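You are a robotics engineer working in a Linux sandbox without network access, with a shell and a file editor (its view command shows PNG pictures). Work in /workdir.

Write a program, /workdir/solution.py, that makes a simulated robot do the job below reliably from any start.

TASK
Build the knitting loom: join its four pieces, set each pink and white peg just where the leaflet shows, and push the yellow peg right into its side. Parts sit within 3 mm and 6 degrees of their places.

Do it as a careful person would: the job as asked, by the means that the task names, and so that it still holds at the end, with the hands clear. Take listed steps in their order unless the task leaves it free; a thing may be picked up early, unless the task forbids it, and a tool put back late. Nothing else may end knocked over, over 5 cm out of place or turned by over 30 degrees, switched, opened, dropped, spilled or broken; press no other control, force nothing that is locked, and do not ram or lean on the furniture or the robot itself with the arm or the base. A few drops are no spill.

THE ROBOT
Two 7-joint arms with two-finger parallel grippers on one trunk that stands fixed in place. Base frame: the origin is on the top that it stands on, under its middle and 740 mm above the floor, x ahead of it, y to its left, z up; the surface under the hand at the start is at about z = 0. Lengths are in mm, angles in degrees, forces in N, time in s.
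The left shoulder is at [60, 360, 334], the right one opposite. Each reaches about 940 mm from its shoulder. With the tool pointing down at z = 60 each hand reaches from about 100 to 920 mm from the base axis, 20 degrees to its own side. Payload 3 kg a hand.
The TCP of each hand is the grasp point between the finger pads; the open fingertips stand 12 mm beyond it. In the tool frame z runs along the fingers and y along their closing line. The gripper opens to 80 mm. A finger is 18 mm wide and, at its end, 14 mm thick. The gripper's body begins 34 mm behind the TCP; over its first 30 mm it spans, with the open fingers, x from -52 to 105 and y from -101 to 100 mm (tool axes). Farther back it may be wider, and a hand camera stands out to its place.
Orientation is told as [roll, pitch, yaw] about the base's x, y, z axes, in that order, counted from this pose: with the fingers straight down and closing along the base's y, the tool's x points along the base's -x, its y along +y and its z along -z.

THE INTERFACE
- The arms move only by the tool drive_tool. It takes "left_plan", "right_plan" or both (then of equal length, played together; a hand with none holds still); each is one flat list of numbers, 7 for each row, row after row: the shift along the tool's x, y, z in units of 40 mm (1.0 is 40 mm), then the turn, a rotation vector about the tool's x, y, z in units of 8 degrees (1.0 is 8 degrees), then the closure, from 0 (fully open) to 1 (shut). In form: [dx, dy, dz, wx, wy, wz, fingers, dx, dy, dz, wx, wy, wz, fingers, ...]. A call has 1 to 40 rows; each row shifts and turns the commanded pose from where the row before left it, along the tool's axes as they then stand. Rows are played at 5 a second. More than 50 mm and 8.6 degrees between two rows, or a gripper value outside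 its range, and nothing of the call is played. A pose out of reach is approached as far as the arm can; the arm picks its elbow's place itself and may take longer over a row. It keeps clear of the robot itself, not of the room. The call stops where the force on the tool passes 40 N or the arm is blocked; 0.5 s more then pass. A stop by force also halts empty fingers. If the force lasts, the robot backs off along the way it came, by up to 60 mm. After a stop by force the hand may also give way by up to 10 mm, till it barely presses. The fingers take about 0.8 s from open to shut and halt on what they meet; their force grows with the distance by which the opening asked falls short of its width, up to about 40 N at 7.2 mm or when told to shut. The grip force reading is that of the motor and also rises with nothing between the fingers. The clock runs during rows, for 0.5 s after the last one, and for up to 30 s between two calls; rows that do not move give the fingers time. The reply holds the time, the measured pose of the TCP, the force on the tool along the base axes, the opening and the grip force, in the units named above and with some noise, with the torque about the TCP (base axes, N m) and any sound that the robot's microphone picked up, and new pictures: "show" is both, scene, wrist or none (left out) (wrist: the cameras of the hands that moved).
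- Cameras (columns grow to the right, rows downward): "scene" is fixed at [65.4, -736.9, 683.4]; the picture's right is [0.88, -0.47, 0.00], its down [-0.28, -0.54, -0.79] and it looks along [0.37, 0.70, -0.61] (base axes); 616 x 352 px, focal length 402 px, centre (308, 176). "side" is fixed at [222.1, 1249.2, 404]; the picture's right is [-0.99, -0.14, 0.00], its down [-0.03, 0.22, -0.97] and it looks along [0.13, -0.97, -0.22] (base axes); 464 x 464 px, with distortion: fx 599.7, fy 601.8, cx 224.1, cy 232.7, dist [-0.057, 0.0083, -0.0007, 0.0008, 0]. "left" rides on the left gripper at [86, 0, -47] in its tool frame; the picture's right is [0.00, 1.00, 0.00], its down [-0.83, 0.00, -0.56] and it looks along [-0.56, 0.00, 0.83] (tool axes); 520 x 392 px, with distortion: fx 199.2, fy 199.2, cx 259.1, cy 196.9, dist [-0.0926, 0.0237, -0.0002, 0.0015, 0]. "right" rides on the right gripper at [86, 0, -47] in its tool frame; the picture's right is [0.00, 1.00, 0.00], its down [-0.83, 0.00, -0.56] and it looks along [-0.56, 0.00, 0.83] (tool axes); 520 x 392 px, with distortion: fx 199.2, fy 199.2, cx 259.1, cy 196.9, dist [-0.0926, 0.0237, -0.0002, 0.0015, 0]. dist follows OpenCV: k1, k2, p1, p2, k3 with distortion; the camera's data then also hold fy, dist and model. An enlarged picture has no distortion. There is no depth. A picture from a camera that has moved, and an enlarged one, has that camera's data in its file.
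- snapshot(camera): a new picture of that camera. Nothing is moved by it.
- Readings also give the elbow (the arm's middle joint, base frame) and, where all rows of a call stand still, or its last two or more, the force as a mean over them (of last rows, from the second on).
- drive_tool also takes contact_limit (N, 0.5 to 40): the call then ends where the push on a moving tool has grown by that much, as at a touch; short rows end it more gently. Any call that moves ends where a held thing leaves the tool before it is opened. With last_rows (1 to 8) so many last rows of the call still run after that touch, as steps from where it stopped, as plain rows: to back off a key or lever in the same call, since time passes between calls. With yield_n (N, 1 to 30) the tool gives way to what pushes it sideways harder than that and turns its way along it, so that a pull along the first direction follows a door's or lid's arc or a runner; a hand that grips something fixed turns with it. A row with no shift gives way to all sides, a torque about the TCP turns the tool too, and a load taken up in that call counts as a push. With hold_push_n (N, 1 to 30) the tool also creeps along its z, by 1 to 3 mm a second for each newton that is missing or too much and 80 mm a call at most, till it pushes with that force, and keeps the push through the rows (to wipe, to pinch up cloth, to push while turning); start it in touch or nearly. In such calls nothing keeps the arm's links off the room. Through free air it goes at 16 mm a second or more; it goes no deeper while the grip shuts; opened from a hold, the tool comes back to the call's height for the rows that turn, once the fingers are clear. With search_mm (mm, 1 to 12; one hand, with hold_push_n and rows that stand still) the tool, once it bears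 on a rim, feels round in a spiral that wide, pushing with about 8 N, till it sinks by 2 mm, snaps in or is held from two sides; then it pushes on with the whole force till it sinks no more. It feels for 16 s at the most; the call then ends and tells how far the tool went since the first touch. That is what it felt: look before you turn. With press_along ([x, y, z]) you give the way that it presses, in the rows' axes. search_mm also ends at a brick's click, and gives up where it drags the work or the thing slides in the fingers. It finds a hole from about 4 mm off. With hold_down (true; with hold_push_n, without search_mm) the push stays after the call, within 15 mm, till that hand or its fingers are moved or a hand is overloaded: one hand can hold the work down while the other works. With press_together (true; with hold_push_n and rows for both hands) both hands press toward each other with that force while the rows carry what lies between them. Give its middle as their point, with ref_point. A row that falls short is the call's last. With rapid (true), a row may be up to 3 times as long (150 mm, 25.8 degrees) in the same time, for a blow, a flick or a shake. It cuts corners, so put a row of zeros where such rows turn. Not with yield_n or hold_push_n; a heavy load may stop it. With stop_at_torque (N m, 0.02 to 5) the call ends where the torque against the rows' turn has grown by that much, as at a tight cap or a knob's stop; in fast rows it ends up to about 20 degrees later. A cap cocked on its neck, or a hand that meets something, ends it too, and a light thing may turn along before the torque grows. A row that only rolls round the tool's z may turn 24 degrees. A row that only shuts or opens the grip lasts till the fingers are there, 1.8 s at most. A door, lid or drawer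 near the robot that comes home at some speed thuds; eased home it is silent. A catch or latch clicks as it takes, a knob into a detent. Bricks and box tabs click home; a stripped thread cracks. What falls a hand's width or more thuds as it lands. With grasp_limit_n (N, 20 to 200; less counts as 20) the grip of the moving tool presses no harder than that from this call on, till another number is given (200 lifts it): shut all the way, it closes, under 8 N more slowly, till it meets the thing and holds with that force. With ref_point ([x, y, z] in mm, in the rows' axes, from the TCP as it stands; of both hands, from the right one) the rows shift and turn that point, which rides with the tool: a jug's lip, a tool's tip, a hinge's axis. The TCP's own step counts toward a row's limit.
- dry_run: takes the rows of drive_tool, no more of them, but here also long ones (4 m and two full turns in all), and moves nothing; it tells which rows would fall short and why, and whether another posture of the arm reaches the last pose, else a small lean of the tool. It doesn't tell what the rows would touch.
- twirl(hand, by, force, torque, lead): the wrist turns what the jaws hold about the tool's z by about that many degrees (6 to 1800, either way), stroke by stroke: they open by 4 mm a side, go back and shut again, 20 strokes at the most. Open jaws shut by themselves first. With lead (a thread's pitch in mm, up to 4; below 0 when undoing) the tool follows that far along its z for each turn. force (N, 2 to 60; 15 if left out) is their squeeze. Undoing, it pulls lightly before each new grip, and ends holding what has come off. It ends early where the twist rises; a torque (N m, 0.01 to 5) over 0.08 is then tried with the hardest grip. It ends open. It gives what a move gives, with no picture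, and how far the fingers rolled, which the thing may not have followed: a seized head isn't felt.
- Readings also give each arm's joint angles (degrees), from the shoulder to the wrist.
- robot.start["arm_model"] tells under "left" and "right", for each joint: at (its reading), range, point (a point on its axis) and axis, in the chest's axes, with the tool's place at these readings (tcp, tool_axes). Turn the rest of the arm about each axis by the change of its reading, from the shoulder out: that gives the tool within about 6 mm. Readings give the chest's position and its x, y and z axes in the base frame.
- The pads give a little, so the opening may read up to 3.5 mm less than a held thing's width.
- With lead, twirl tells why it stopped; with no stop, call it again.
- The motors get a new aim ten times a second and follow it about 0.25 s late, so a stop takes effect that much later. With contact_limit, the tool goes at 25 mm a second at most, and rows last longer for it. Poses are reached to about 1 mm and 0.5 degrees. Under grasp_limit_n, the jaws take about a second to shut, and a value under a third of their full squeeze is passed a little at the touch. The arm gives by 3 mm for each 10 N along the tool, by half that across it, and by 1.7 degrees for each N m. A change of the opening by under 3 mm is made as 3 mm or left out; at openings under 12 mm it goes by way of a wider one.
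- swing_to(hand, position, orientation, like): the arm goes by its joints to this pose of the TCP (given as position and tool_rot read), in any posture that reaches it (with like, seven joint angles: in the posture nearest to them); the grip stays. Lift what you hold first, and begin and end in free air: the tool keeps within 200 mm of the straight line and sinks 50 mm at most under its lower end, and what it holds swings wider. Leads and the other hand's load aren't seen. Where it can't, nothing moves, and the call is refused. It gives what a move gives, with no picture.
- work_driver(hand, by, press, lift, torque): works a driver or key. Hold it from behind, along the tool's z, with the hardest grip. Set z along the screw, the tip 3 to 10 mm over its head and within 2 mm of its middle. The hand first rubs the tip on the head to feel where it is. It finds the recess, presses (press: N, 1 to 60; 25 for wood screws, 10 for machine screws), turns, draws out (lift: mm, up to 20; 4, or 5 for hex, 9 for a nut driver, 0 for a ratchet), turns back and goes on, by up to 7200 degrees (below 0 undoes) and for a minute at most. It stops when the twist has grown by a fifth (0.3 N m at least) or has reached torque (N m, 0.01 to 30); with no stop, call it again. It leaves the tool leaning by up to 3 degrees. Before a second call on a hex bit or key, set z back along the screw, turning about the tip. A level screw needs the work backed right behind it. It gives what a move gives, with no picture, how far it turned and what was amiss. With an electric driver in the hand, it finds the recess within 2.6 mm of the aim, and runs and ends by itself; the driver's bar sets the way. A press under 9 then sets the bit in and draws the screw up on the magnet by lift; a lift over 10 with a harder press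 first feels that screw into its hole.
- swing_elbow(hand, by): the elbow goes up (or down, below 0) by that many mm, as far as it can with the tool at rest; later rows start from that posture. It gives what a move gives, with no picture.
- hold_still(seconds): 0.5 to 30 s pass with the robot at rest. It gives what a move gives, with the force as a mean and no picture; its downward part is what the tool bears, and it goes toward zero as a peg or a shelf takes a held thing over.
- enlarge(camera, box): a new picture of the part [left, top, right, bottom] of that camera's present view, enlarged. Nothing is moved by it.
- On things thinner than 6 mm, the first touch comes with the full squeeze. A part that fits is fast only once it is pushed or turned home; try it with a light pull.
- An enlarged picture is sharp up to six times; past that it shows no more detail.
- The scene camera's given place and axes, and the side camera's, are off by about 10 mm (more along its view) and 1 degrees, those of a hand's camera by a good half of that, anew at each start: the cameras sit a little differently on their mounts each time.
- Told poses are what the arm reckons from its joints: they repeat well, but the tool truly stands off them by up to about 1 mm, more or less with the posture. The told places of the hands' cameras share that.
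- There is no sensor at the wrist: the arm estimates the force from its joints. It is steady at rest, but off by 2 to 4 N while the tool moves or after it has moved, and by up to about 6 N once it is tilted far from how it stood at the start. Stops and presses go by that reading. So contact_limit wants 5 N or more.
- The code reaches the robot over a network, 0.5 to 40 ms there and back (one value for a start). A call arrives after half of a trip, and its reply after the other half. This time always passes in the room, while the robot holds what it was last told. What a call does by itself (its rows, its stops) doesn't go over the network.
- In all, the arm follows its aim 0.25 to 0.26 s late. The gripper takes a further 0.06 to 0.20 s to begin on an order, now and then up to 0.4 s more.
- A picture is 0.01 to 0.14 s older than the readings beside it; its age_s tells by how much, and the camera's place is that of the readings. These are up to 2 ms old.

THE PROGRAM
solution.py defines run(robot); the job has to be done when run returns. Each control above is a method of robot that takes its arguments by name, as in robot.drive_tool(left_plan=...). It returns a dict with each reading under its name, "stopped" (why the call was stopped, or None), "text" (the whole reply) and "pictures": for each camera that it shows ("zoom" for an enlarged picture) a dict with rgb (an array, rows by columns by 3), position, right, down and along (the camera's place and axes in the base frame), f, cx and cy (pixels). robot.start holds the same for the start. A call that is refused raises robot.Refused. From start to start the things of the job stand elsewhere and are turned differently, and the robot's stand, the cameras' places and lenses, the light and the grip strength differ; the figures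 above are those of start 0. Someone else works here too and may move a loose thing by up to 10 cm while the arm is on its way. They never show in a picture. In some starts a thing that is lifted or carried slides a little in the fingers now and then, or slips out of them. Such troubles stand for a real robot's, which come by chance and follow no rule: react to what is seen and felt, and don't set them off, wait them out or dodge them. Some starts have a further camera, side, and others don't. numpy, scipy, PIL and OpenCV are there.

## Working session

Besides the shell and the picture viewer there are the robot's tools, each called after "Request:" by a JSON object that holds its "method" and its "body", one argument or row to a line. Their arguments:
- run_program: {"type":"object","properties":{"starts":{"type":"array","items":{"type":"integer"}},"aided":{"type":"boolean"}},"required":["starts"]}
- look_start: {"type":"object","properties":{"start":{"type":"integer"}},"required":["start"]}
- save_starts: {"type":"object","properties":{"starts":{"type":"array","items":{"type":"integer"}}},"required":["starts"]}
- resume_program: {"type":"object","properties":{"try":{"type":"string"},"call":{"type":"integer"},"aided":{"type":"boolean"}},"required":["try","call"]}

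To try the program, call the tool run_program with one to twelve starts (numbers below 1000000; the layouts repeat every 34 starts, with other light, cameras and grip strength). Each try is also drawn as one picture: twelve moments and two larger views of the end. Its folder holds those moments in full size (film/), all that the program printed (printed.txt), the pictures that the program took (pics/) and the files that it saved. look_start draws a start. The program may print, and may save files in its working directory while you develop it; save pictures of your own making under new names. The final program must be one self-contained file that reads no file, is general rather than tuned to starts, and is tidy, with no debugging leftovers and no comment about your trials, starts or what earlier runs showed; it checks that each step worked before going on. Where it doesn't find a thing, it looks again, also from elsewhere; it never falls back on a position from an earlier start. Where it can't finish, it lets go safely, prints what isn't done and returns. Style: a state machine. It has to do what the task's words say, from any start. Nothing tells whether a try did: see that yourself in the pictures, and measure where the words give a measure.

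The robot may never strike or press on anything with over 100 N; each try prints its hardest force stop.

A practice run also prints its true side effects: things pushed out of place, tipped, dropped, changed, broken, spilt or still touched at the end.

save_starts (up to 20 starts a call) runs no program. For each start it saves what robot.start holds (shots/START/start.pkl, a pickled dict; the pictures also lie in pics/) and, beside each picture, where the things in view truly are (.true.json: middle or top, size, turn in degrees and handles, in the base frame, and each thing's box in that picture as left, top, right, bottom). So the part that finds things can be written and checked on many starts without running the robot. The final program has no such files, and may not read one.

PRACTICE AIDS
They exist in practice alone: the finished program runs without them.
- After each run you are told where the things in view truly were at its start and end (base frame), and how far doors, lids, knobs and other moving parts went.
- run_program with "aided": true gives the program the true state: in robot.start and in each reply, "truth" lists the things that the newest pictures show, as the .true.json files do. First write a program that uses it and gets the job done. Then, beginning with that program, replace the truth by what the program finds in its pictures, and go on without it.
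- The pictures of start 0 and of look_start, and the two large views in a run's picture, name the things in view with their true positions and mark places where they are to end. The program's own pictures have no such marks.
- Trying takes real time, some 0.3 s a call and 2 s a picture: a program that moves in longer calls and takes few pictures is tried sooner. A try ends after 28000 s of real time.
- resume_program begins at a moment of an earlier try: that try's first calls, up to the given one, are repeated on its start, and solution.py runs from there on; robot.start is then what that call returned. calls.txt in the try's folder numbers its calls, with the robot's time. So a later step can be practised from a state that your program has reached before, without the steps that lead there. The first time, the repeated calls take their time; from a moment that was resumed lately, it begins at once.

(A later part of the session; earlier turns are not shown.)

```bash
cd /workdir && cat src/20_vision.py
```

```text
# ---------------------------------------------------------------- the hand and its camera

MOUNT = frame(85.8, 0, -47.1, yaw=90, roll=-34.23)
OPEN = 80.0
BODY_BOXES = [((-18, 18), (-101, 101), (-48, -34)),
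              ((-24, 24), (-104, 104), (-100, -46)),
              ((-53, -28), (-14, 14), (-77, -45)),
              ((72, 100), (-14, 14), (-70, -47)),
              ((86, 110), (-14, 14), (-84, -58)),
              ((24, 80), (-8, 8), (-106, -66)),
              ((-48, 48), (-82, 82), (-150, -100))]


def finger_boxes(width):
    """Boxes in the tool's frame: for each finger its tip, its slanting middle and its root."""
    boxes = []
    for inner, outer, thick, heights in ((0, 14.5, 9, (-7, 12)), (7, 20, 10, (-14, -7)), (10, 26, 10.5, (-34, -14))):
        boxes += [((-thick, thick), sorted((side * (width / 2 + inner), side * (width / 2 + outer))), heights)
                  for side in (-1, 1)]
    return boxes


def hand_boxes(width):
    return finger_boxes(width) + BODY_BOXES


# Each colour is a product of tests on a pixel's tints (see View.tints), counted from the table's.
COLOURS = {
    "teal": lambda r, b, light: (ramp(-r, 0.1, 0.3), ramp(b + 0.25 * r, 0.1, 0)),
    "purple": lambda r, b, light: (ramp(b, 0.04, 0.16), ramp(r, 0.08, 0.24), ramp(b - 0.45 * r, -0.08, 0)),
    "pink": lambda r, b, light: (ramp(r, 0.28, 0.55), ramp(b - 0.3 * r, -0.42, -0.3), ramp(b - 0.45 * r, 0, -0.08)),
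    "yellow": lambda r, b, light: (ramp(-b - 1.5 * r, 0.05, 0.3), ramp(-b, 0.4, 0.7), ramp(r, 0.05, 0.15)),
    "wood": lambda r, b, light: (ramp(r - b - 0.2 * np.clip(light, -0.8, 0), 0.4, 0.53), ramp(-b, 0.14, 0.22),
                                 ramp(-b - 1.5 * r, 0.25, 0.1)),
    "white": lambda r, b, light: (ramp(r - b + 0.4 * np.clip(light, 0, 0.3), 0.06, 0.22),
                                  ramp(r - b - 0.2 * np.clip(light, -0.8, 0), 0.53, 0.4),
                                  ramp(np.abs(r + b), 0.2, 0.12), ramp(light, -1.0, -0.7)),
    "table": lambda r, b, light: (ramp(r - b, 0.16, 0.1), ramp(np.hypot(r, b), 0.17, 0.11), ramp(light, -1.1, -0.9)),
    "black": lambda r, b, light: (ramp(light, 0.1, -0.9),),
}


class Camera:
    """What is learnt about a hand's camera: where it is told to sit, the error of that, and the table's tints."""

    def __init__(self):
        self.mount = MOUNT
        self.error = np.eye(4)
        self.table = np.zeros(3)


class View:
    """One enlarged, and so undistorted, picture of a hand's camera."""

    def __init__(self, picture, camera, reading, width, robot_balls=()):
        self.camera = camera
        self.reading = reading
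        self.width = width
        self.robot_balls = np.reshape(robot_balls, (-1, 4))
        self.rgb = np.asarray(picture["rgb"])
        self.focal = float(picture["f"])
        self.centre = np.array([picture["cx"], picture["cy"]], float) - 0.5
        self.size = np.array(self.rgb.shape[1::-1])
        u, _, v = np.linalg.svd(np.c_[picture["right"], picture["down"], picture["along"]])
        self.told = np.eye(4)
        self.told[:3, :3], self.told[:3, 3] = u @ v, picture["position"]
        self.maps = {}

    @property
    def tool(self):
        return self.told @ inv(self.camera.mount)

    @property
    def pose(self):
        return self.told @ self.camera.error

    @property
    def eye(self):
        return self.pose[:3, 3]

    @property
    def matrix(self):
        lens = np.array([[self.focal, 0, self.centre[0]], [0, self.focal, self.centre[1]], [0, 0, 1]])
        return lens @ inv(self.pose)[:3]

    def project(self, points, pose=None):
        seen = carry(inv(self.pose if pose is None else pose), points)
        return seen[..., :2] / np.maximum(seen[..., 2:], 1) * self.focal + self.centre

    def contains(self, pixels, margin=1.0):
        return ((pixels >= margin) & (pixels <= self.size - 1 - margin)).all(-1)

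    def scale(self, point):
        """Pixels per mm at a point."""
        return self.focal / max(carry(inv(self.pose), point)[2], 20)

    def fill(self, mask, points, value):
        """Paints the convex outline of some points into a mask."""
        cv2.fillConvexPoly(mask, cv2.convexHull(np.int32(np.round(self.project(points)))), value)

    def behind_robot(self, points):
        """Which points have an arm or this camera's own hand in front of them."""
        middles, radii = self.robot_balls[:, :3] - self.eye, self.robot_balls[:, 3]
        rays = points - self.eye
        lengths = np.linalg.norm(rays, axis=1, keepdims=True)
        ahead = rays @ middles.T / lengths
        run = np.clip(ahead, 0, lengths)
        arms = (middles ** 2).sum(1) - 2 * run * ahead + run ** 2 < radii ** 2
        boxes = np.array(finger_boxes(self.width) + BODY_BOXES[:2], float) + [-1.2, 1.2]
        eye = carry(inv(self.tool), self.eye)
        low, high = ((boxes[..., k] - eye) / (rays @ self.tool[:3, :3] + 1e-9)[:, None] for k in (0, 1))
        enter, leave = np.minimum(low, high).max(2), np.maximum(low, high).min(2)
        return arms.any(1) | ((enter < leave) & (enter > 0) & (enter < 1)).any(1)

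    @cached_property
    def clear(self):
        """1 where the picture shows the room, 0 where the robot is in the way."""
        pixels = np.mgrid[:self.size[0]:4, :self.size[1]:4].T + 1.5
        rays = np.dstack([(pixels - self.centre) / self.focal, np.ones(pixels.shape[:2])])
        blocked = self.behind_robot(carry(self.pose, 1000 * rays.reshape(-1, 3))).reshape(pixels.shape[:2])
        return cv2.resize(np.float32(~blocked), tuple(map(int, self.size)), interpolation=cv2.INTER_NEAREST)

    def shows(self, points):
        seen = self.contains(self.project(points), 3)
        if seen.any():
            seen[seen] = ~self.behind_robot(points[seen])
        return seen

    @cached_property
    def smooth(self):
        return cv2.GaussianBlur(np.float32(self.rgb), (0, 0), 0.8)

    @property
    def tints(self):
        """Logarithms of red over green, blue over green, and green."""
        red, green, blue = cv2.split(np.log(self.smooth + 4))
        return np.dstack([red - green, blue - green, green])

    def likeness(self, colour):
        """For each pixel, from 0 to 1, how well it matches a colour."""
        if colour not in self.maps:
            tints = cv2.split(np.float32(self.tints - self.camera.table))
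            self.maps[colour] = np.uint8(255.5 * math.prod(COLOURS[colour](*tints)))
        return self.maps[colour] * np.float32(1 / 255)

    def sample(self, image, pixels):
        if not len(pixels):
            return np.zeros(pixels.shape[:-1] + image.shape[2:], np.float32)
        grid = np.float32(pixels).reshape(len(pixels), -1, 2)
        values = cv2.remap(image, grid, None, cv2.INTER_LINEAR, borderMode=cv2.BORDER_REPLICATE)
        return values.reshape(pixels.shape[:-1] + image.shape[2:])


# ---------------------------------------------------------------- fitting shapes to pictures

@dataclass
class Matches:
    """Edge points of a shape, the pixels where they were found, and the edges' normals in the picture."""
    view: View
    points: np.ndarray
    pixels: np.ndarray
    normals: np.ndarray
    sought: int

    def misses(self, pose, camera_pose=None):
        return ((self.view.project(carry(pose, self.points), camera_pose) - self.pixels) * self.normals).sum(1)


def peak_offsets(strength, offsets):
    """For each row the place of its highest value, between the samples, and that value."""
    rows = np.arange(len(strength))
    best = np.clip(strength.argmax(1), 1, len(offsets) - 2)
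    before, peak, after = (strength[rows, best + k] for k in (-1, 0, 1))
    nudge = np.clip((before - after) / np.minimum(2 * (before - 2 * peak + after), -1e-9), -1, 1)
    return offsets[best] + nudge * (offsets[1] - offsets[0]), np.where((peak >= before) & (peak >= after), peak, 0)


def in_sight(view, points, others):
    seen = view.shows(points)
    seen[seen] = ~hidden(points[seen], view.eye, others)
    return seen


def visible_contour(view, shape, pose, others=()):
    contour = shape.contour(carry(inv(pose), view.eye))
    return contour.select(in_sight(view, carry(pose, contour.points), others))


def match_edges(view, contour, pose, colours, reach):
    """Looks for a contour's edges within `reach` pixels: from afar by colour, close by by contrast."""
    coarse = reach > 3
    if coarse:
        contour = contour.select(contour.kinds != Contour.CREASE)
    if not len(contour.points):
        return Matches(view, contour.points, np.zeros((0, 2)), np.zeros((0, 2)), 0)
    pixels = view.project(carry(pose, contour.points))
    along, outward = (view.project(carry(pose, contour.points + 0.1 * d)) - pixels
                      for d in (contour.tangents, contour.outward))
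    normals = along[:, ::-1] * [1, -1] / (np.linalg.norm(along, axis=1, keepdims=True) + 1e-9)
    normals *= np.sign((normals * outward).sum(1))[:, None]

    step, side = (0.5, 4) if coarse else (0.25, 4)
    count = math.ceil(reach / step)
    offsets = np.arange(-count, count + 1) * step
    line = pixels[:, None] + (np.arange(-count - side, count + side + 1) * step)[:, None] * normals[:, None]
    rgb = view.sample(view.smooth, line)
    inner, outer = slice(0, -2 * side), slice(2 * side, None)
    change = rgb[:, inner] - rgb[:, outer]
    darker = change.mean(2) / (rgb[:, inner].mean(2) + 10)
    is_hole = (contour.kinds == Contour.HOLE)[:, None]
    if coarse:
        own = sum(view.sample(view.likeness(colour), line) for colour in colours)
        strength = np.where(is_hole, 1.2 * darker * own[:, inner], own[:, inner] - own[:, outer])
        found, peak = peak_offsets(strength * (1 - 0.4 * (offsets / reach) ** 2), offsets)
        good = peak > 0.22
    else:
        strength = np.linalg.norm(change, axis=2) + np.linalg.norm(change - change.mean(2, keepdims=True), axis=2)
        strength[is_hole & (darker < 0)] = 0
        found, peak = peak_offsets(strength * (1 - 0.15 * (offsets / reach) ** 2), offsets)
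        good = peak > 9
    return Matches(view, contour.points[good], (pixels + found[:, None] * normals)[good], normals[good], len(good))


@dataclass
class Fit:
    pose: np.ndarray
    matches: list

    @property
    def sought(self):
        """How many edge points were in sight."""
        return sum(match.sought for match in self.matches)

    @cached_property
    def quality(self):
        """The share of them that agree with the pictures."""
        return sum((np.abs(match.misses(self.pose)) < 0.9).sum() for match in self.matches) / max(self.sought, 25)


def solve_pose(matches, pose, guess, pivot, slack, tolerance):
    """Gauss-Newton on the edge misses, held to the guess by `slack` (mm and degrees about the pivot).

    A seventh unknown is by how many pixels blur and shading make the shape look fatter or thinner all round.
    """
    stiffness = 1 / np.square([*slack, 0.4])
    for _ in range(4):
        normal, pull = np.diag(stiffness), -np.r_[untwist(inv(guess @ pivot) @ pose @ pivot), 0] * stiffness
        nudges = [pose @ pivot @ twist(0.05 * axis) @ inv(pivot) for axis in np.eye(6)]
        for match in matches:
            if len(match.points):
                misses = match.misses(pose)
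                slopes = np.column_stack([*((match.misses(nudge) - misses) / 0.05 for nudge in nudges),
                                          np.ones(len(misses))])
                weights = min(1, 40 / len(misses)) / (tolerance ** 2 + misses ** 2 * (1 + (misses / tolerance) ** 2 / 9))
                normal = normal + slopes.T @ (slopes * weights[:, None])
                pull = pull - slopes.T @ (misses * weights)
        pose = pose @ pivot @ twist(np.linalg.solve(normal, pull)[:6]) @ inv(pivot)
    return pose


def fit_shape(shape, colours, guess, views, slack, reach, others=(), axes=np.eye(4)):
    """Fits a shape that is within `reach` mm of the guess and perhaps behind some others.

    The slack counts along the given axes.  With a reach of 0 the guess is only polished.
    """
    middle = carry(guess, shape.middle)
    pivot = inv(guess) @ shifted(axes, middle - axes[:3, 3])
    views = [view for view in views if view.shows(carry(guess, shape.balls[:, :3])).any()]
    pose, matches = guess, []
    if views:
        scales = np.array([view.scale(middle) for view in views])
        spans = [reach] * math.ceil(reach / 9)
        while spans and spans[-1] * scales.max() > 5:
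            spans.append(spans[-1] * 0.6)
        for reaches in [np.maximum(span * scales, 3.5) for span in spans] + [[2.5] * len(views), [1.8] * len(views)]:
            matches = [match_edges(view, visible_contour(view, shape, pose, others), pose, colours, pixels)
                       for view, pixels in zip(views, reaches)]
            pose = solve_pose(matches, pose, guess, pivot, np.asarray(slack, float), max(0.35, max(reaches) / 6))
    return Fit(pose, matches)
```

```bash
cd /workdir && cat src/30_finding.py
```

```text
# ---------------------------------------------------------------- finding things

ON_TABLE = (6, 6, 0.7, 0.4, 0.4, 8)
FALLEN = (6, 6, 4, 8, 8, 8)
WORK_AREA = ((10, 690), (-1020, 640))
WHOLE_TABLE = ((-60, 720), (-1100, 900))
STOCK = {(BAR, "purple"): 1, (BAR, "teal"): 1, (BEND, "teal"): 2, (RACK, "wood"): 2,
         (PEG, "pink"): 7, (PEG, "white"): 7, (PEG, "yellow"): 1}


class Plan:
    """Pictures laid over one another on level planes.  Maps are indexed [y, x]."""

    def __init__(self, views, area, cell=2.0):
        self.views = views
        self.area = area
        self.cell = cell
        self.origin = np.array(area, float)[:, 0]
        self.size = tuple(int(span / cell) for span in np.ptp(area, axis=1))

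    def lay(self, view, image, z):
        plane = [[self.cell, 0, self.origin[0]], [0, self.cell, self.origin[1]], [0, 0, z], [0, 0, 1]]
        return cv2.warpPerspective(image, view.matrix @ plane, self.size, flags=cv2.WARP_INVERSE_MAP | cv2.INTER_LINEAR)

    def evidence(self, colour, heights):
        """How much of a colour the pictures show at these heights over each cell."""
        shown, weight = (sum(self.lay(view, image(view), z) for view in self.views for z in heights)
                         for image in (lambda view: view.likeness(colour) * view.clear, lambda view: view.clear))
        return shown / np.maximum(weight, 0.6 * len(heights))

    def places(self, rows, columns):
        return self.origin + self.cell * np.c_[columns, rows]

    def spot(self, evidence, outline, yaws, least, count, band=(3, 8)):
        """Poses at which an outline is filled with evidence and a band round it isn't, the best first."""
        half = math.ceil((np.linalg.norm(outline, axis=1).max() + band[1]) / self.cell)
        scores = []
        for yaw in yaws:
            inside = np.zeros((2 * half + 1,) * 2, np.uint8)
            corners = np.array(outline) @ frame(yaw=yaw)[:2, :2].T / self.cell + half
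            cv2.fillPoly(inside, [np.int32(np.round(corners * 16))], 1, shift=4)
            away = cv2.distanceTransform(1 - inside, cv2.DIST_L2, 5) * self.cell
            ring = (away >= band[0]) & (away <= band[1])
            kernel = np.float32(inside / inside.sum() - ring / ring.sum())
            scores.append(cv2.filter2D(evidence, -1, kernel, borderType=cv2.BORDER_CONSTANT))
        best, places = np.max(scores, 0), []
        while len(places) < count and best.max() > least:
            row, column = map(int, np.unravel_index(best.argmax(), best.shape))
            yaw = yaws[np.argmax([score[row, column] for score in scores])]
            places.append(frame(*self.places(row, column)[0], 0, yaw))
            cv2.circle(best, (column, row), max(4, half // 3), 0, -1)
        return places


def fit_each(thing, views, reach, others=()):
    """Fits a thing in each of the views that show enough of it."""
    fits = [fit_shape(thing.shape, [thing.colour], thing.pose, [view], (6, 6, 3, 0.8, 0.8, 5), reach, others)
            for view in views]
    return [fit for fit in fits if fit.sought > 80]


def confirm_flat(guess, views, reach, play, others=()):
    """The piece or rack within `reach` of a guessed one, and how well it fits views that disagree by `play` mm."""
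    fit = fit_shape(guess.shape, [guess.colour], guess.pose, views, ON_TABLE, reach, others)
    thing = replace(guess, pose=levelled(fit.pose))
    return thing, np.mean([fit.quality for fit in fit_each(thing, views, play, others)] or [0])


def flat_guesses(plan, shape, colour, count):
    yaws = np.arange(0, 360 if shape is BEND else 180, 7.5)
    evidence = plan.evidence(colour, [shape.height * 0.7])
    return [Thing(shape, colour, place @ frame(*-shape.middle[:2]))
            for place in plan.spot(evidence, shape.outline - shape.middle[:2], yaws, 0.4, count)]


def follow_loom(plan, parts):
    """Moves the parts of a loom, as one body, to where the pictures show it best."""
    pieces = [part for part in parts if part.shape is not PEG]
    motions = [np.eye(4)] + [bar.pose @ frame(yaw=turn) @ inv(levelled(of_kind(parts, BAR, "purple")[0].pose))
                             for bar in flat_guesses(plan, BAR, "purple", 2) for turn in (0, 180)]
    fits = [fit_shape(Group(pieces), {piece.colour for piece in pieces}, motion, plan.views, ON_TABLE, 10,
                      [replace(part, pose=motion @ part.pose) for part in parts if part.shape is PEG])
            for motion in motions]
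    best = max(fits, key=lambda fit: fit.quality)
    for part in parts if best.quality > 0.4 else []:
        part.pose = levelled(best.pose) @ part.pose


def find_flats(plan, play, former=()):
    """The pieces and the racks.  The places of former things are tried besides those that the colours suggest."""
    candidates = [confirm_flat(thing, plan.views, 4, play, neighbours(thing, former))
                  for thing in former if thing.shape in (BAR, BEND, RACK)]
    candidates += [confirm_flat(guess, plan.views, 14, play) for (shape, colour), count in STOCK.items()
                   if shape is not PEG for guess in flat_guesses(plan, shape, colour, count + 3)]
    return likeliest(candidates)


def likeliest(candidates):
    """Of some pieces and racks, each with a quality, the best that are in stock and don't run into one another."""
    found = []
    for thing, quality in sorted(candidates, key=lambda candidate: -candidate[1]):
        if (quality > 0.55 and len(of_kind(found, thing.shape, thing.colour)) < STOCK[thing.shape, thing.colour]
                and within(carry(thing.pose, thing.shape.solid), found, 4.5).mean() < 0.2):
            found.append(thing)
    return found


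def within(points, flats, distance):
    """Which points are this near to the inside of one of some pieces or racks."""
    solid = np.vstack([np.empty((0, 3))] + [carry(flat.pose, flat.shape.solid) for flat in flats])
    return cKDTree(solid).query(points)[0] < distance


class Volume:
    """How surely each cell of the space over the table has a colour that none of the known things accounts for."""
    CELL = 4.0

    def __init__(self, views, area, colour, known):
        plan = Plan(views, area, self.CELL)
        self.corner = np.r_[plan.origin, -self.CELL / 2]
        self.cells = np.dstack([(z > 0) * plan.evidence(colour, [z]).T ** 3
                                for z in np.arange(self.corner[2], 140, self.CELL)])
        coloured = np.argwhere(self.cells > 0.1)
        self.cells[tuple(coloured[within(self.corner + self.CELL * coloured, known, 11)].T)] = 0

    def lumps(self):
        """The middles of the largest lumps of the colour."""
        labels, _ = ndimage.label(self.cells > 0.4)
        sizes = np.bincount(labels.ravel())
        return [self.corner + self.CELL * np.argwhere(labels == label).mean(0)
                for label in 1 + np.argsort(-sizes[1:])[:5] if sizes[label] > 400]

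    def fill(self, shape, middle):
        """The pose at which a shape fills a lump best; it is bred from poses that are turned at random."""
        grid = np.mgrid[-84:85:7, -84:85:7, -10:33:7].reshape(3, -1).T
        shell = grid[np.abs(cKDTree(shape.solid).query(grid)[0] - 10) < 4.5]
        points = np.vstack([shape.solid, shell]) - shape.solid.mean(0)
        weights = np.r_[np.full(len(shape.solid), 1 / len(shape.solid)), np.full(len(shell), -1 / len(shell))]
        random = np.random.default_rng(0)
        turns, places = Rotation.random(1200, random), np.tile(middle, (1200, 1))
        for spread in (0, 12, 8, 5, 3):
            turns = Rotation.from_rotvec(random.normal(0, spread, places.shape), degrees=True) * turns
            places = places + random.normal(0, spread / 2, places.shape)
            cells = (points @ turns.inv().as_matrix() + (places - self.corner)[:, None]) / self.CELL
            scores = ndimage.map_coordinates(self.cells, cells.T, order=0).T @ weights
            best = np.repeat(np.argsort(-scores)[:30], 20)
            turns, places = turns[best], places[best]
        return twist([*places[0], *turns[0].as_rotvec(degrees=True)]) @ frame(*-shape.solid.mean(0))


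def tumbled_guesses(plan, flats):
    """Pieces that would account for what is left of their colour, as far as some are missing."""
    for colour in ("purple", "teal"):
        missing = [shape for shape in (BAR, BEND) if len(of_kind(flats, shape, colour)) < STOCK.get((shape, colour), 0)]
        volume = missing and Volume(plan.views, plan.area, colour, flats)
        for shape, middle in itertools.product(missing, volume and volume.lumps()):
            pose = volume.fill(shape, middle)
            for roll in (0, 45, 90, 135) if shape is BAR else (0,):
                yield Thing(shape, colour, pose @ frame(z=HEIGHT / 2, roll=roll) @ frame(z=-HEIGHT / 2))


def hole_darkness(view, piece, others):
    """For each hole of a piece that should be in sight, by what share it is darker than the face round it."""
    mouths = carry(piece.pose, np.insert(piece.shape.holes, 2, HEIGHT, axis=1))
    sight = view.eye - mouths
    mouths = mouths[(sight @ piece.pose[:3, 2] > 0.4 * np.linalg.norm(sight, axis=1)) & in_sight(view, mouths, others)]
    spots = np.insert(arc(1.5, 0, 300, 6) + arc(8, 0, 300, 6), 2, 0, axis=1) @ piece.pose[:3, :3].T
    light = view.sample(view.smooth, view.project(mouths[:, None] + spots)).sum(2)
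    return 1 - light[:, :6].min(1) / (np.median(light[:, 6:], axis=1) + 1)


def confirm_tumbled(guess, views, others):
    """The piece near a guessed one, however it lies, and with its holes on the side that shows them; and its quality."""
    pose = guess.pose
    for reach in (10, 5):
        pose = fit_shape(guess.shape, [guess.colour], pose, views, FALLEN, reach, others).pose
    thing = max((replace(guess, pose=way).settled() for way in (pose, pose @ UPSIDE_DOWN)),
                key=lambda way: sum(darkness - 0.35 for view in views for darkness in hole_darkness(view, way, others)))
    return thing, np.mean([fit.quality for fit in fit_each(thing, views, 5, others)] or [0]) - 0.05 * thing.tumbled


def review_pieces(plan, flats):
    """The pieces and the racks, allowing for pieces that have fallen and lean or lie on another face."""
    guesses = [flat for flat in flats if flat.shape is not RACK] + list(tumbled_guesses(plan, flats))
    return likeliest([(rack, 1.0) for rack in of_kind(flats, RACK, "wood")]
                     + [confirm_tumbled(guess, plan.views, neighbours(guess, flats)) for guess in guesses])


def neighbours(thing, things):
    """The things that are near enough to hide a part of a thing."""
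    span = np.ptp(thing.shape.box[:2], axis=1).max() / 2
    return [other for other in things if other is not thing
            and norm(other.place[:2] - thing.place[:2]) < span + (80 if other.shape is PEG else 140)]


def of_kind(things, shape, colour):
    return [thing for thing in things if thing.shape is shape and thing.colour == colour]


def lying_pose(place, height=6.5, slope=2.3):
    """A peg that lies with its middle over this place and its head toward the place's x."""
    return place @ frame(z=height, pitch=90 - slope) @ frame(z=-PEG_LENGTH / 2)


def end_for_end(pose):
    """A lying peg's pose with head and tip changed over; on a level support the head stays the higher end."""
    slope = math.degrees(math.asin(pose[2, 2]))
    middle = frame(z=PEG_LENGTH / 2)
    return pose @ middle @ frame(roll=180) @ frame(pitch=-2 * slope * (abs(slope) < 5)) @ inv(middle)


def covered(points, things):
    """Whether a rack or a piece lies under or over one of these points."""
    return any(thing.shape.covers(carry(inv(thing.pose), points)).any()
               for thing in things if thing.shape in (RACK, BAR, BEND) and not thing.tumbled)


def overlap(peg, other):
    return other.shape is PEG and np.linalg.norm(peg.balls()[:, None, :3] - other.balls()[:, :3], axis=2).min() < 7


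def peg_contrast(views, peg, others):
    """How much more of its colour is seen along a peg than to its left or to its right."""
    axis = carry(peg.pose, np.outer([20, 28, 35, 41, 45, 48, 50], [0, 0, 1]))
    rows = []
    for view in views:
        across = np.cross(peg.pose[:3, 2], axis[-1] - view.eye)
        points = axis[in_sight(view, axis, others)][:, None] + np.outer([0, -11, 11], across / norm(across))
        rows += list(view.sample(view.likeness(peg.colour), view.project(points)))
    middle, left, right = np.mean(rows, axis=0) if len(rows) > 2 else np.zeros(3)
    return middle - max(left, right)


def lying_guesses(plan, colour, height, slopes):
    places = plan.spot(plan.evidence(colour, [height]), rectangle(46, 8), np.arange(0, 180, 10), 0.3, 8)
    return [lying_pose(place @ frame(yaw=turn) @ frame(-3), height, slope)
            for place, turn, slope in itertools.product(places, (0, 180), slopes)]


def usual_guesses(plan, colour, things):
    """Poses at which a peg of this colour may lie, stand or sit, each with the slack and the reach for its fit."""
    loose = lying_guesses(plan, colour, 6.5, [2.3])
    if colour == "yellow":
        loose += lying_guesses(plan, colour, CRADLE.height - 0.3, [0])
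        seated = [bar.pose @ SIDE_HOLE @ frame(z=-PEG_TIP) for bar in of_kind(things, BAR, "purple")]
    else:
        loose += plan.spot(plan.evidence(colour, [34, 42, 49]), arc(3.5, 0, 330, 12), [0], 0.16, 18, (6, 11))
        seated = [host.pose @ seat for host in things if host.shape is not PEG for seat in host.shape.peg_seats]
    return ([(pose, ON_TABLE, 6) for pose in loose if not covered(carry(pose, PEG.middle), things)]
            + [(pose, ON_TABLE, 3) for pose in seated])


def fallen_guesses(plan, colour, things):
    """The same for a peg that has fallen onto a rack or a piece, or leans on one."""
    poses = lying_guesses(plan, colour, HEIGHT + 7.5, [2.3]) + lying_guesses(plan, colour, 19, [-28, 28])
    return [(pose, FALLEN, 8) for pose in poses if covered(carry(pose, PEG.balls[:, :3]), things)]


def confirm_pegs(guesses, colour, views, things):
    """The pegs near the guesses that aren't among the things, the likeliest first."""
    candidates = []
    for guess, slack, reach in guesses:
        near = neighbours(Thing(PEG, colour, guess), things)
        fit = fit_shape(PEG, [colour], guess, views, slack, reach, near)
        peg = Thing(PEG, colour, fit.pose)
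        if fit.quality > 0.58 and peg_contrast(views, peg, near) > 0.35:
            candidates.append((fit.quality - reach / 40, peg))
    found = []
    for _, peg in sorted(candidates, key=lambda candidate: -candidate[0]):
        if not any(overlap(peg, other) for other in things + found):
            found.append(peg)
    return found


def find_pegs(plan, colour, things, former=()):
    """The pegs of one colour.  The places of former ones are tried too, and odd places if some are missing."""
    guesses = usual_guesses(plan, colour, things) + [(peg.pose, ON_TABLE, 6) for peg in of_kind(former, PEG, colour)]
    found = confirm_pegs(guesses, colour, plan.views, things)
    if len(found) < STOCK[PEG, colour]:
        found += confirm_pegs(fallen_guesses(plan, colour, things), colour, plan.views, things + found)
    return found[:STOCK[PEG, colour]]


def on_cradle(peg):
    """Whether the yellow peg is neither on the table nor in the purple bar."""
    return peg.place[2] > 13.5


def cradle_under(peg):
    return Thing(CRADLE, "wood", frame(*carry(peg.pose, [0, 0, 29])[:2], 0, heading(peg.pose[:3, 2])))


def side_hole_contrast(view, bar_pose):
    """How much the place of the side hole differs from the wall beside it; near 0 on the plain side."""
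    patch = np.mgrid[-7:7.1:0.5, -7:7.1:0.5, :1].reshape(3, -1).T

    def roughness(along):
        light = view.sample(view.tints[..., 2], view.project(carry(bar_pose @ frame(along) @ SIDE_HOLE, patch)))
        light = cv2.GaussianBlur(light.reshape(29, 29), (0, 0), 1.5).ravel()
        shading = np.c_[patch[:, :2], patch[:, 0] ** 2, np.ones(len(patch))]
        return np.std(light - shading @ np.linalg.lstsq(shading, light, rcond=None)[0])

    return roughness(0) - min(roughness(-19), roughness(19))


class Clutter:
    """Whatever else stands on the table, carved out of the space in which the pictures don't show the table."""
    CELL = 6.0
    LEAFLET_SLOPE = math.tan(math.radians(61))

    def __init__(self, views, things):
        plan = Plan(views, ((-60, 900), (-1200, 900)), self.CELL)
        bare, known = [], []
        for view in views:
            bare.append(cv2.erode(np.float32(view.likeness("table") > 0.5) * view.clear, np.ones((3, 3))))
            mask = np.zeros(view.clear.shape, np.uint8)
            for thing in things:
                view.fill(mask, thing.bounds, 1)
            known.append(cv2.dilate(mask, np.ones((13, 13))))

        def count(masks, z):
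            return sum(plan.lay(view, np.float32(mask), z) for view, mask in zip(views, masks))

        free = count(bare, 0) > 0.3
        self.outline = self._table_outline(plan, free)
        self.wall = self._far_edge()
        cells = plan.places(*np.indices(free.shape).reshape(2, -1))
        on_table = (outside(cells, self.outline) < -self.CELL).reshape(free.shape)
        unexplained = count([view.clear * (1 - mask) for view, mask in zip(views, known)], 0) > 0.5
        solid = cv2.morphologyEx(np.uint8(on_table & unexplained & ~free), cv2.MORPH_OPEN, np.ones((2, 2)))
        heights, rising = np.zeros(free.shape), solid > 0
        for z in range(15, 301, 15):
            heights[rising] = z
            rising &= count(bare, z) < 0.3
        self._slope_leaflets(solid, heights, (cells @ self.wall[:2] - self.wall[2]).reshape(free.shape))
        self.balls = self._stack(plan, heights)

    @staticmethod
    def _table_outline(plan, free):
        _, labels, stats, _ = cv2.connectedComponentsWithStats(cv2.morphologyEx(np.uint8(free), cv2.MORPH_OPEN,
                                                                                np.ones((3, 3))))
        cells = plan.places(*np.nonzero(labels == 1 + stats[1:, cv2.CC_STAT_AREA].argmax()))
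        return cv2.approxPolyDP(cv2.convexHull(np.float32(cells)), 6, True)[:, 0]

    def _far_edge(self):
        """The wall behind the table, as its normal and its distance from the origin."""
        normals = (np.roll(self.outline, -1, 0) - self.outline)[:, ::-1] * [1, -1]
        longest = np.argmax(normals[:, 0] * (normals[:, 0] > 2 * np.abs(normals[:, 1])))
        normal = normals[longest] / norm(normals[longest])
        return np.r_[normal, self.outline[longest] @ normal]

    def _slope_leaflets(self, solid, heights, depth):
        """A wide thing that reaches back to the wall is a leaflet, and leans back."""
        count, labels = cv2.connectedComponents(cv2.morphologyEx(solid, cv2.MORPH_CLOSE, np.ones((3, 3))))
        for label in range(1, count):
            part = labels == label
            if part.sum() * self.CELL ** 2 > 40000 and depth[part].max() > -60:
                heights[part] = np.minimum(self.LEAFLET_SLOPE * (depth[part] - depth[part].min() + self.CELL), 265)

    def _stack(self, plan, heights):
        lowest_near = cv2.erode(heights, np.ones((3, 3)))
        rows, columns = np.nonzero(heights)
        balls = [(*place, z, self.CELL / 2) for place, row, column in zip(plan.places(rows, columns), rows, columns)
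                 for z in np.arange(heights[row, column], lowest_near[row, column] - 1, -14)]
        return np.array(balls).reshape(-1, 4)


# ---------------------------------------------------------------- calibrating the cameras

PAD_CORNERS = np.array([(8.8, 9.7, 10.1), (11.85, 7.73, -6.2), (-6.3, 7.43, -6.47)])


def pad_contour(width):
    """The edges of the black finger pads, in the tool's frame."""
    tip, near, far = PAD_CORNERS + [0, width / 2, 0]
    inward = np.array([0, -5, 0])
    edges = [(tip + inward, tip), (tip, near), (near, far), (far, far + inward)]
    points = np.vstack([np.linspace(a, b, 10)[1:-1] for a, b in edges])
    tangents = np.repeat([(b - a) / norm(b - a) for a, b in edges], 8, axis=0)
    outward = np.repeat([(0, 0, 1), (0, 1, 0), (0, 1, 0), (-1, 0, 0)], 8, axis=0)
    both = [np.vstack([part, part * [1, -1, 1]]) for part in (points, tangents, outward)]
    return Contour(*both, np.full(64, Contour.SKYLINE))


def match_pads(view, reach):
    contour = pad_contour(view.width)
    contour = contour.select(view.contains(view.project(carry(view.tool, contour.points)), 8))
    return match_edges(view, contour, view.tool, ["black"], reach)


def learn_table_colour(camera, views):
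    grid = np.c_[np.mgrid[150:450:10, -700:400:10].reshape(2, -1).T, np.zeros(3300)]
    tints = [view.sample(view.tints, pixels[view.contains(pixels)]) for view in views for pixels in [view.project(grid)]]
    camera.table = np.median(np.vstack(tints), axis=0)


def find_pads(camera, views):
    """Tries out shifts of the camera on its mount until the pads are where they belong."""
    shifts = np.mgrid[-15:15.1:1.5, -15:15.1:1.5, -35:35.1:2.5].reshape(3, -1).T
    scores = np.zeros(len(shifts))
    for view in views:
        contour = pad_contour(view.width)
        for sign in (1, -1):
            points = carry(view.tool, (contour.points - 1.5 * sign * contour.outward)[::2])
            points = points[view.contains(view.project(points, view.told))]
            if len(points):
                pixels = view.project(points - (shifts @ view.told[:3, :3].T)[:, None], view.told)
                scores += sign * view.sample(view.likeness("black"), pixels).sum(1)
    camera.error = frame(*shifts[scores.argmax()])


def adjust(cameras, pads, sightings):
    """Finds the cameras' errors and the things' places that agree best with all the matched edges."""
    def settle(values):
        for camera, six in zip(cameras, values[:6 * len(cameras)].reshape(-1, 6)):
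            camera.error = twist(six)
        for (thing, _), (x, y, yaw) in zip(sightings, values[6 * len(cameras):].reshape(-1, 3)):
            thing.pose = frame(x, y, 0, yaw)

    def weighed(match, pose, spread):
        return match.misses(pose) / (match.view.scale(pose[:3, 3]) * spread * math.sqrt(len(match.points) / 4 + 1))

    def misses(values):
        settle(values)
        return np.concatenate([values[:6 * len(cameras)] / slack]
                              + [weighed(match, match.view.tool, 0.15) for match in pads]
                              + [weighed(match, thing.pose, 0.7) for thing, fits in sightings
                                 for fit in fits for match in fit.matches])

    tilt = 0.6 if sightings else 0.02
    slack = np.tile([6, 6, 15, tilt, tilt, 0.6], len(cameras))
    start = [untwist(camera.error) for camera in cameras]
    start += [[*thing.pose[:2, 3], yaw_of(thing.pose)] for thing, _ in sightings]
    settle(least_squares(misses, np.concatenate(start), loss="soft_l1", f_scale=0.5, max_nfev=15).x)


def calibrate_on_fingers(views):
    cameras = list({id(view.camera): view.camera for view in views}.values())
    for camera in cameras:
        own = [view for view in views if view.camera is camera]
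        camera.mount = MOUNT @ twist(np.mean([untwist(inv(view.reading @ MOUNT) @ view.told) for view in own], axis=0))
        learn_table_colour(camera, own)
        find_pads(camera, own)
    for reach in (8, 5, 2.5):
        adjust(cameras, [match_pads(view, reach) for view in views], [])


def calibrate_on_things(views, things):
    cameras = list({id(view.camera): view.camera for view in views}.values())
    pads = [match_pads(view, 2.5) for view in views]
    for reach in (14, 4):
        adjust(cameras, pads, [(thing, fit_each(thing, views, reach)) for thing in things])
```

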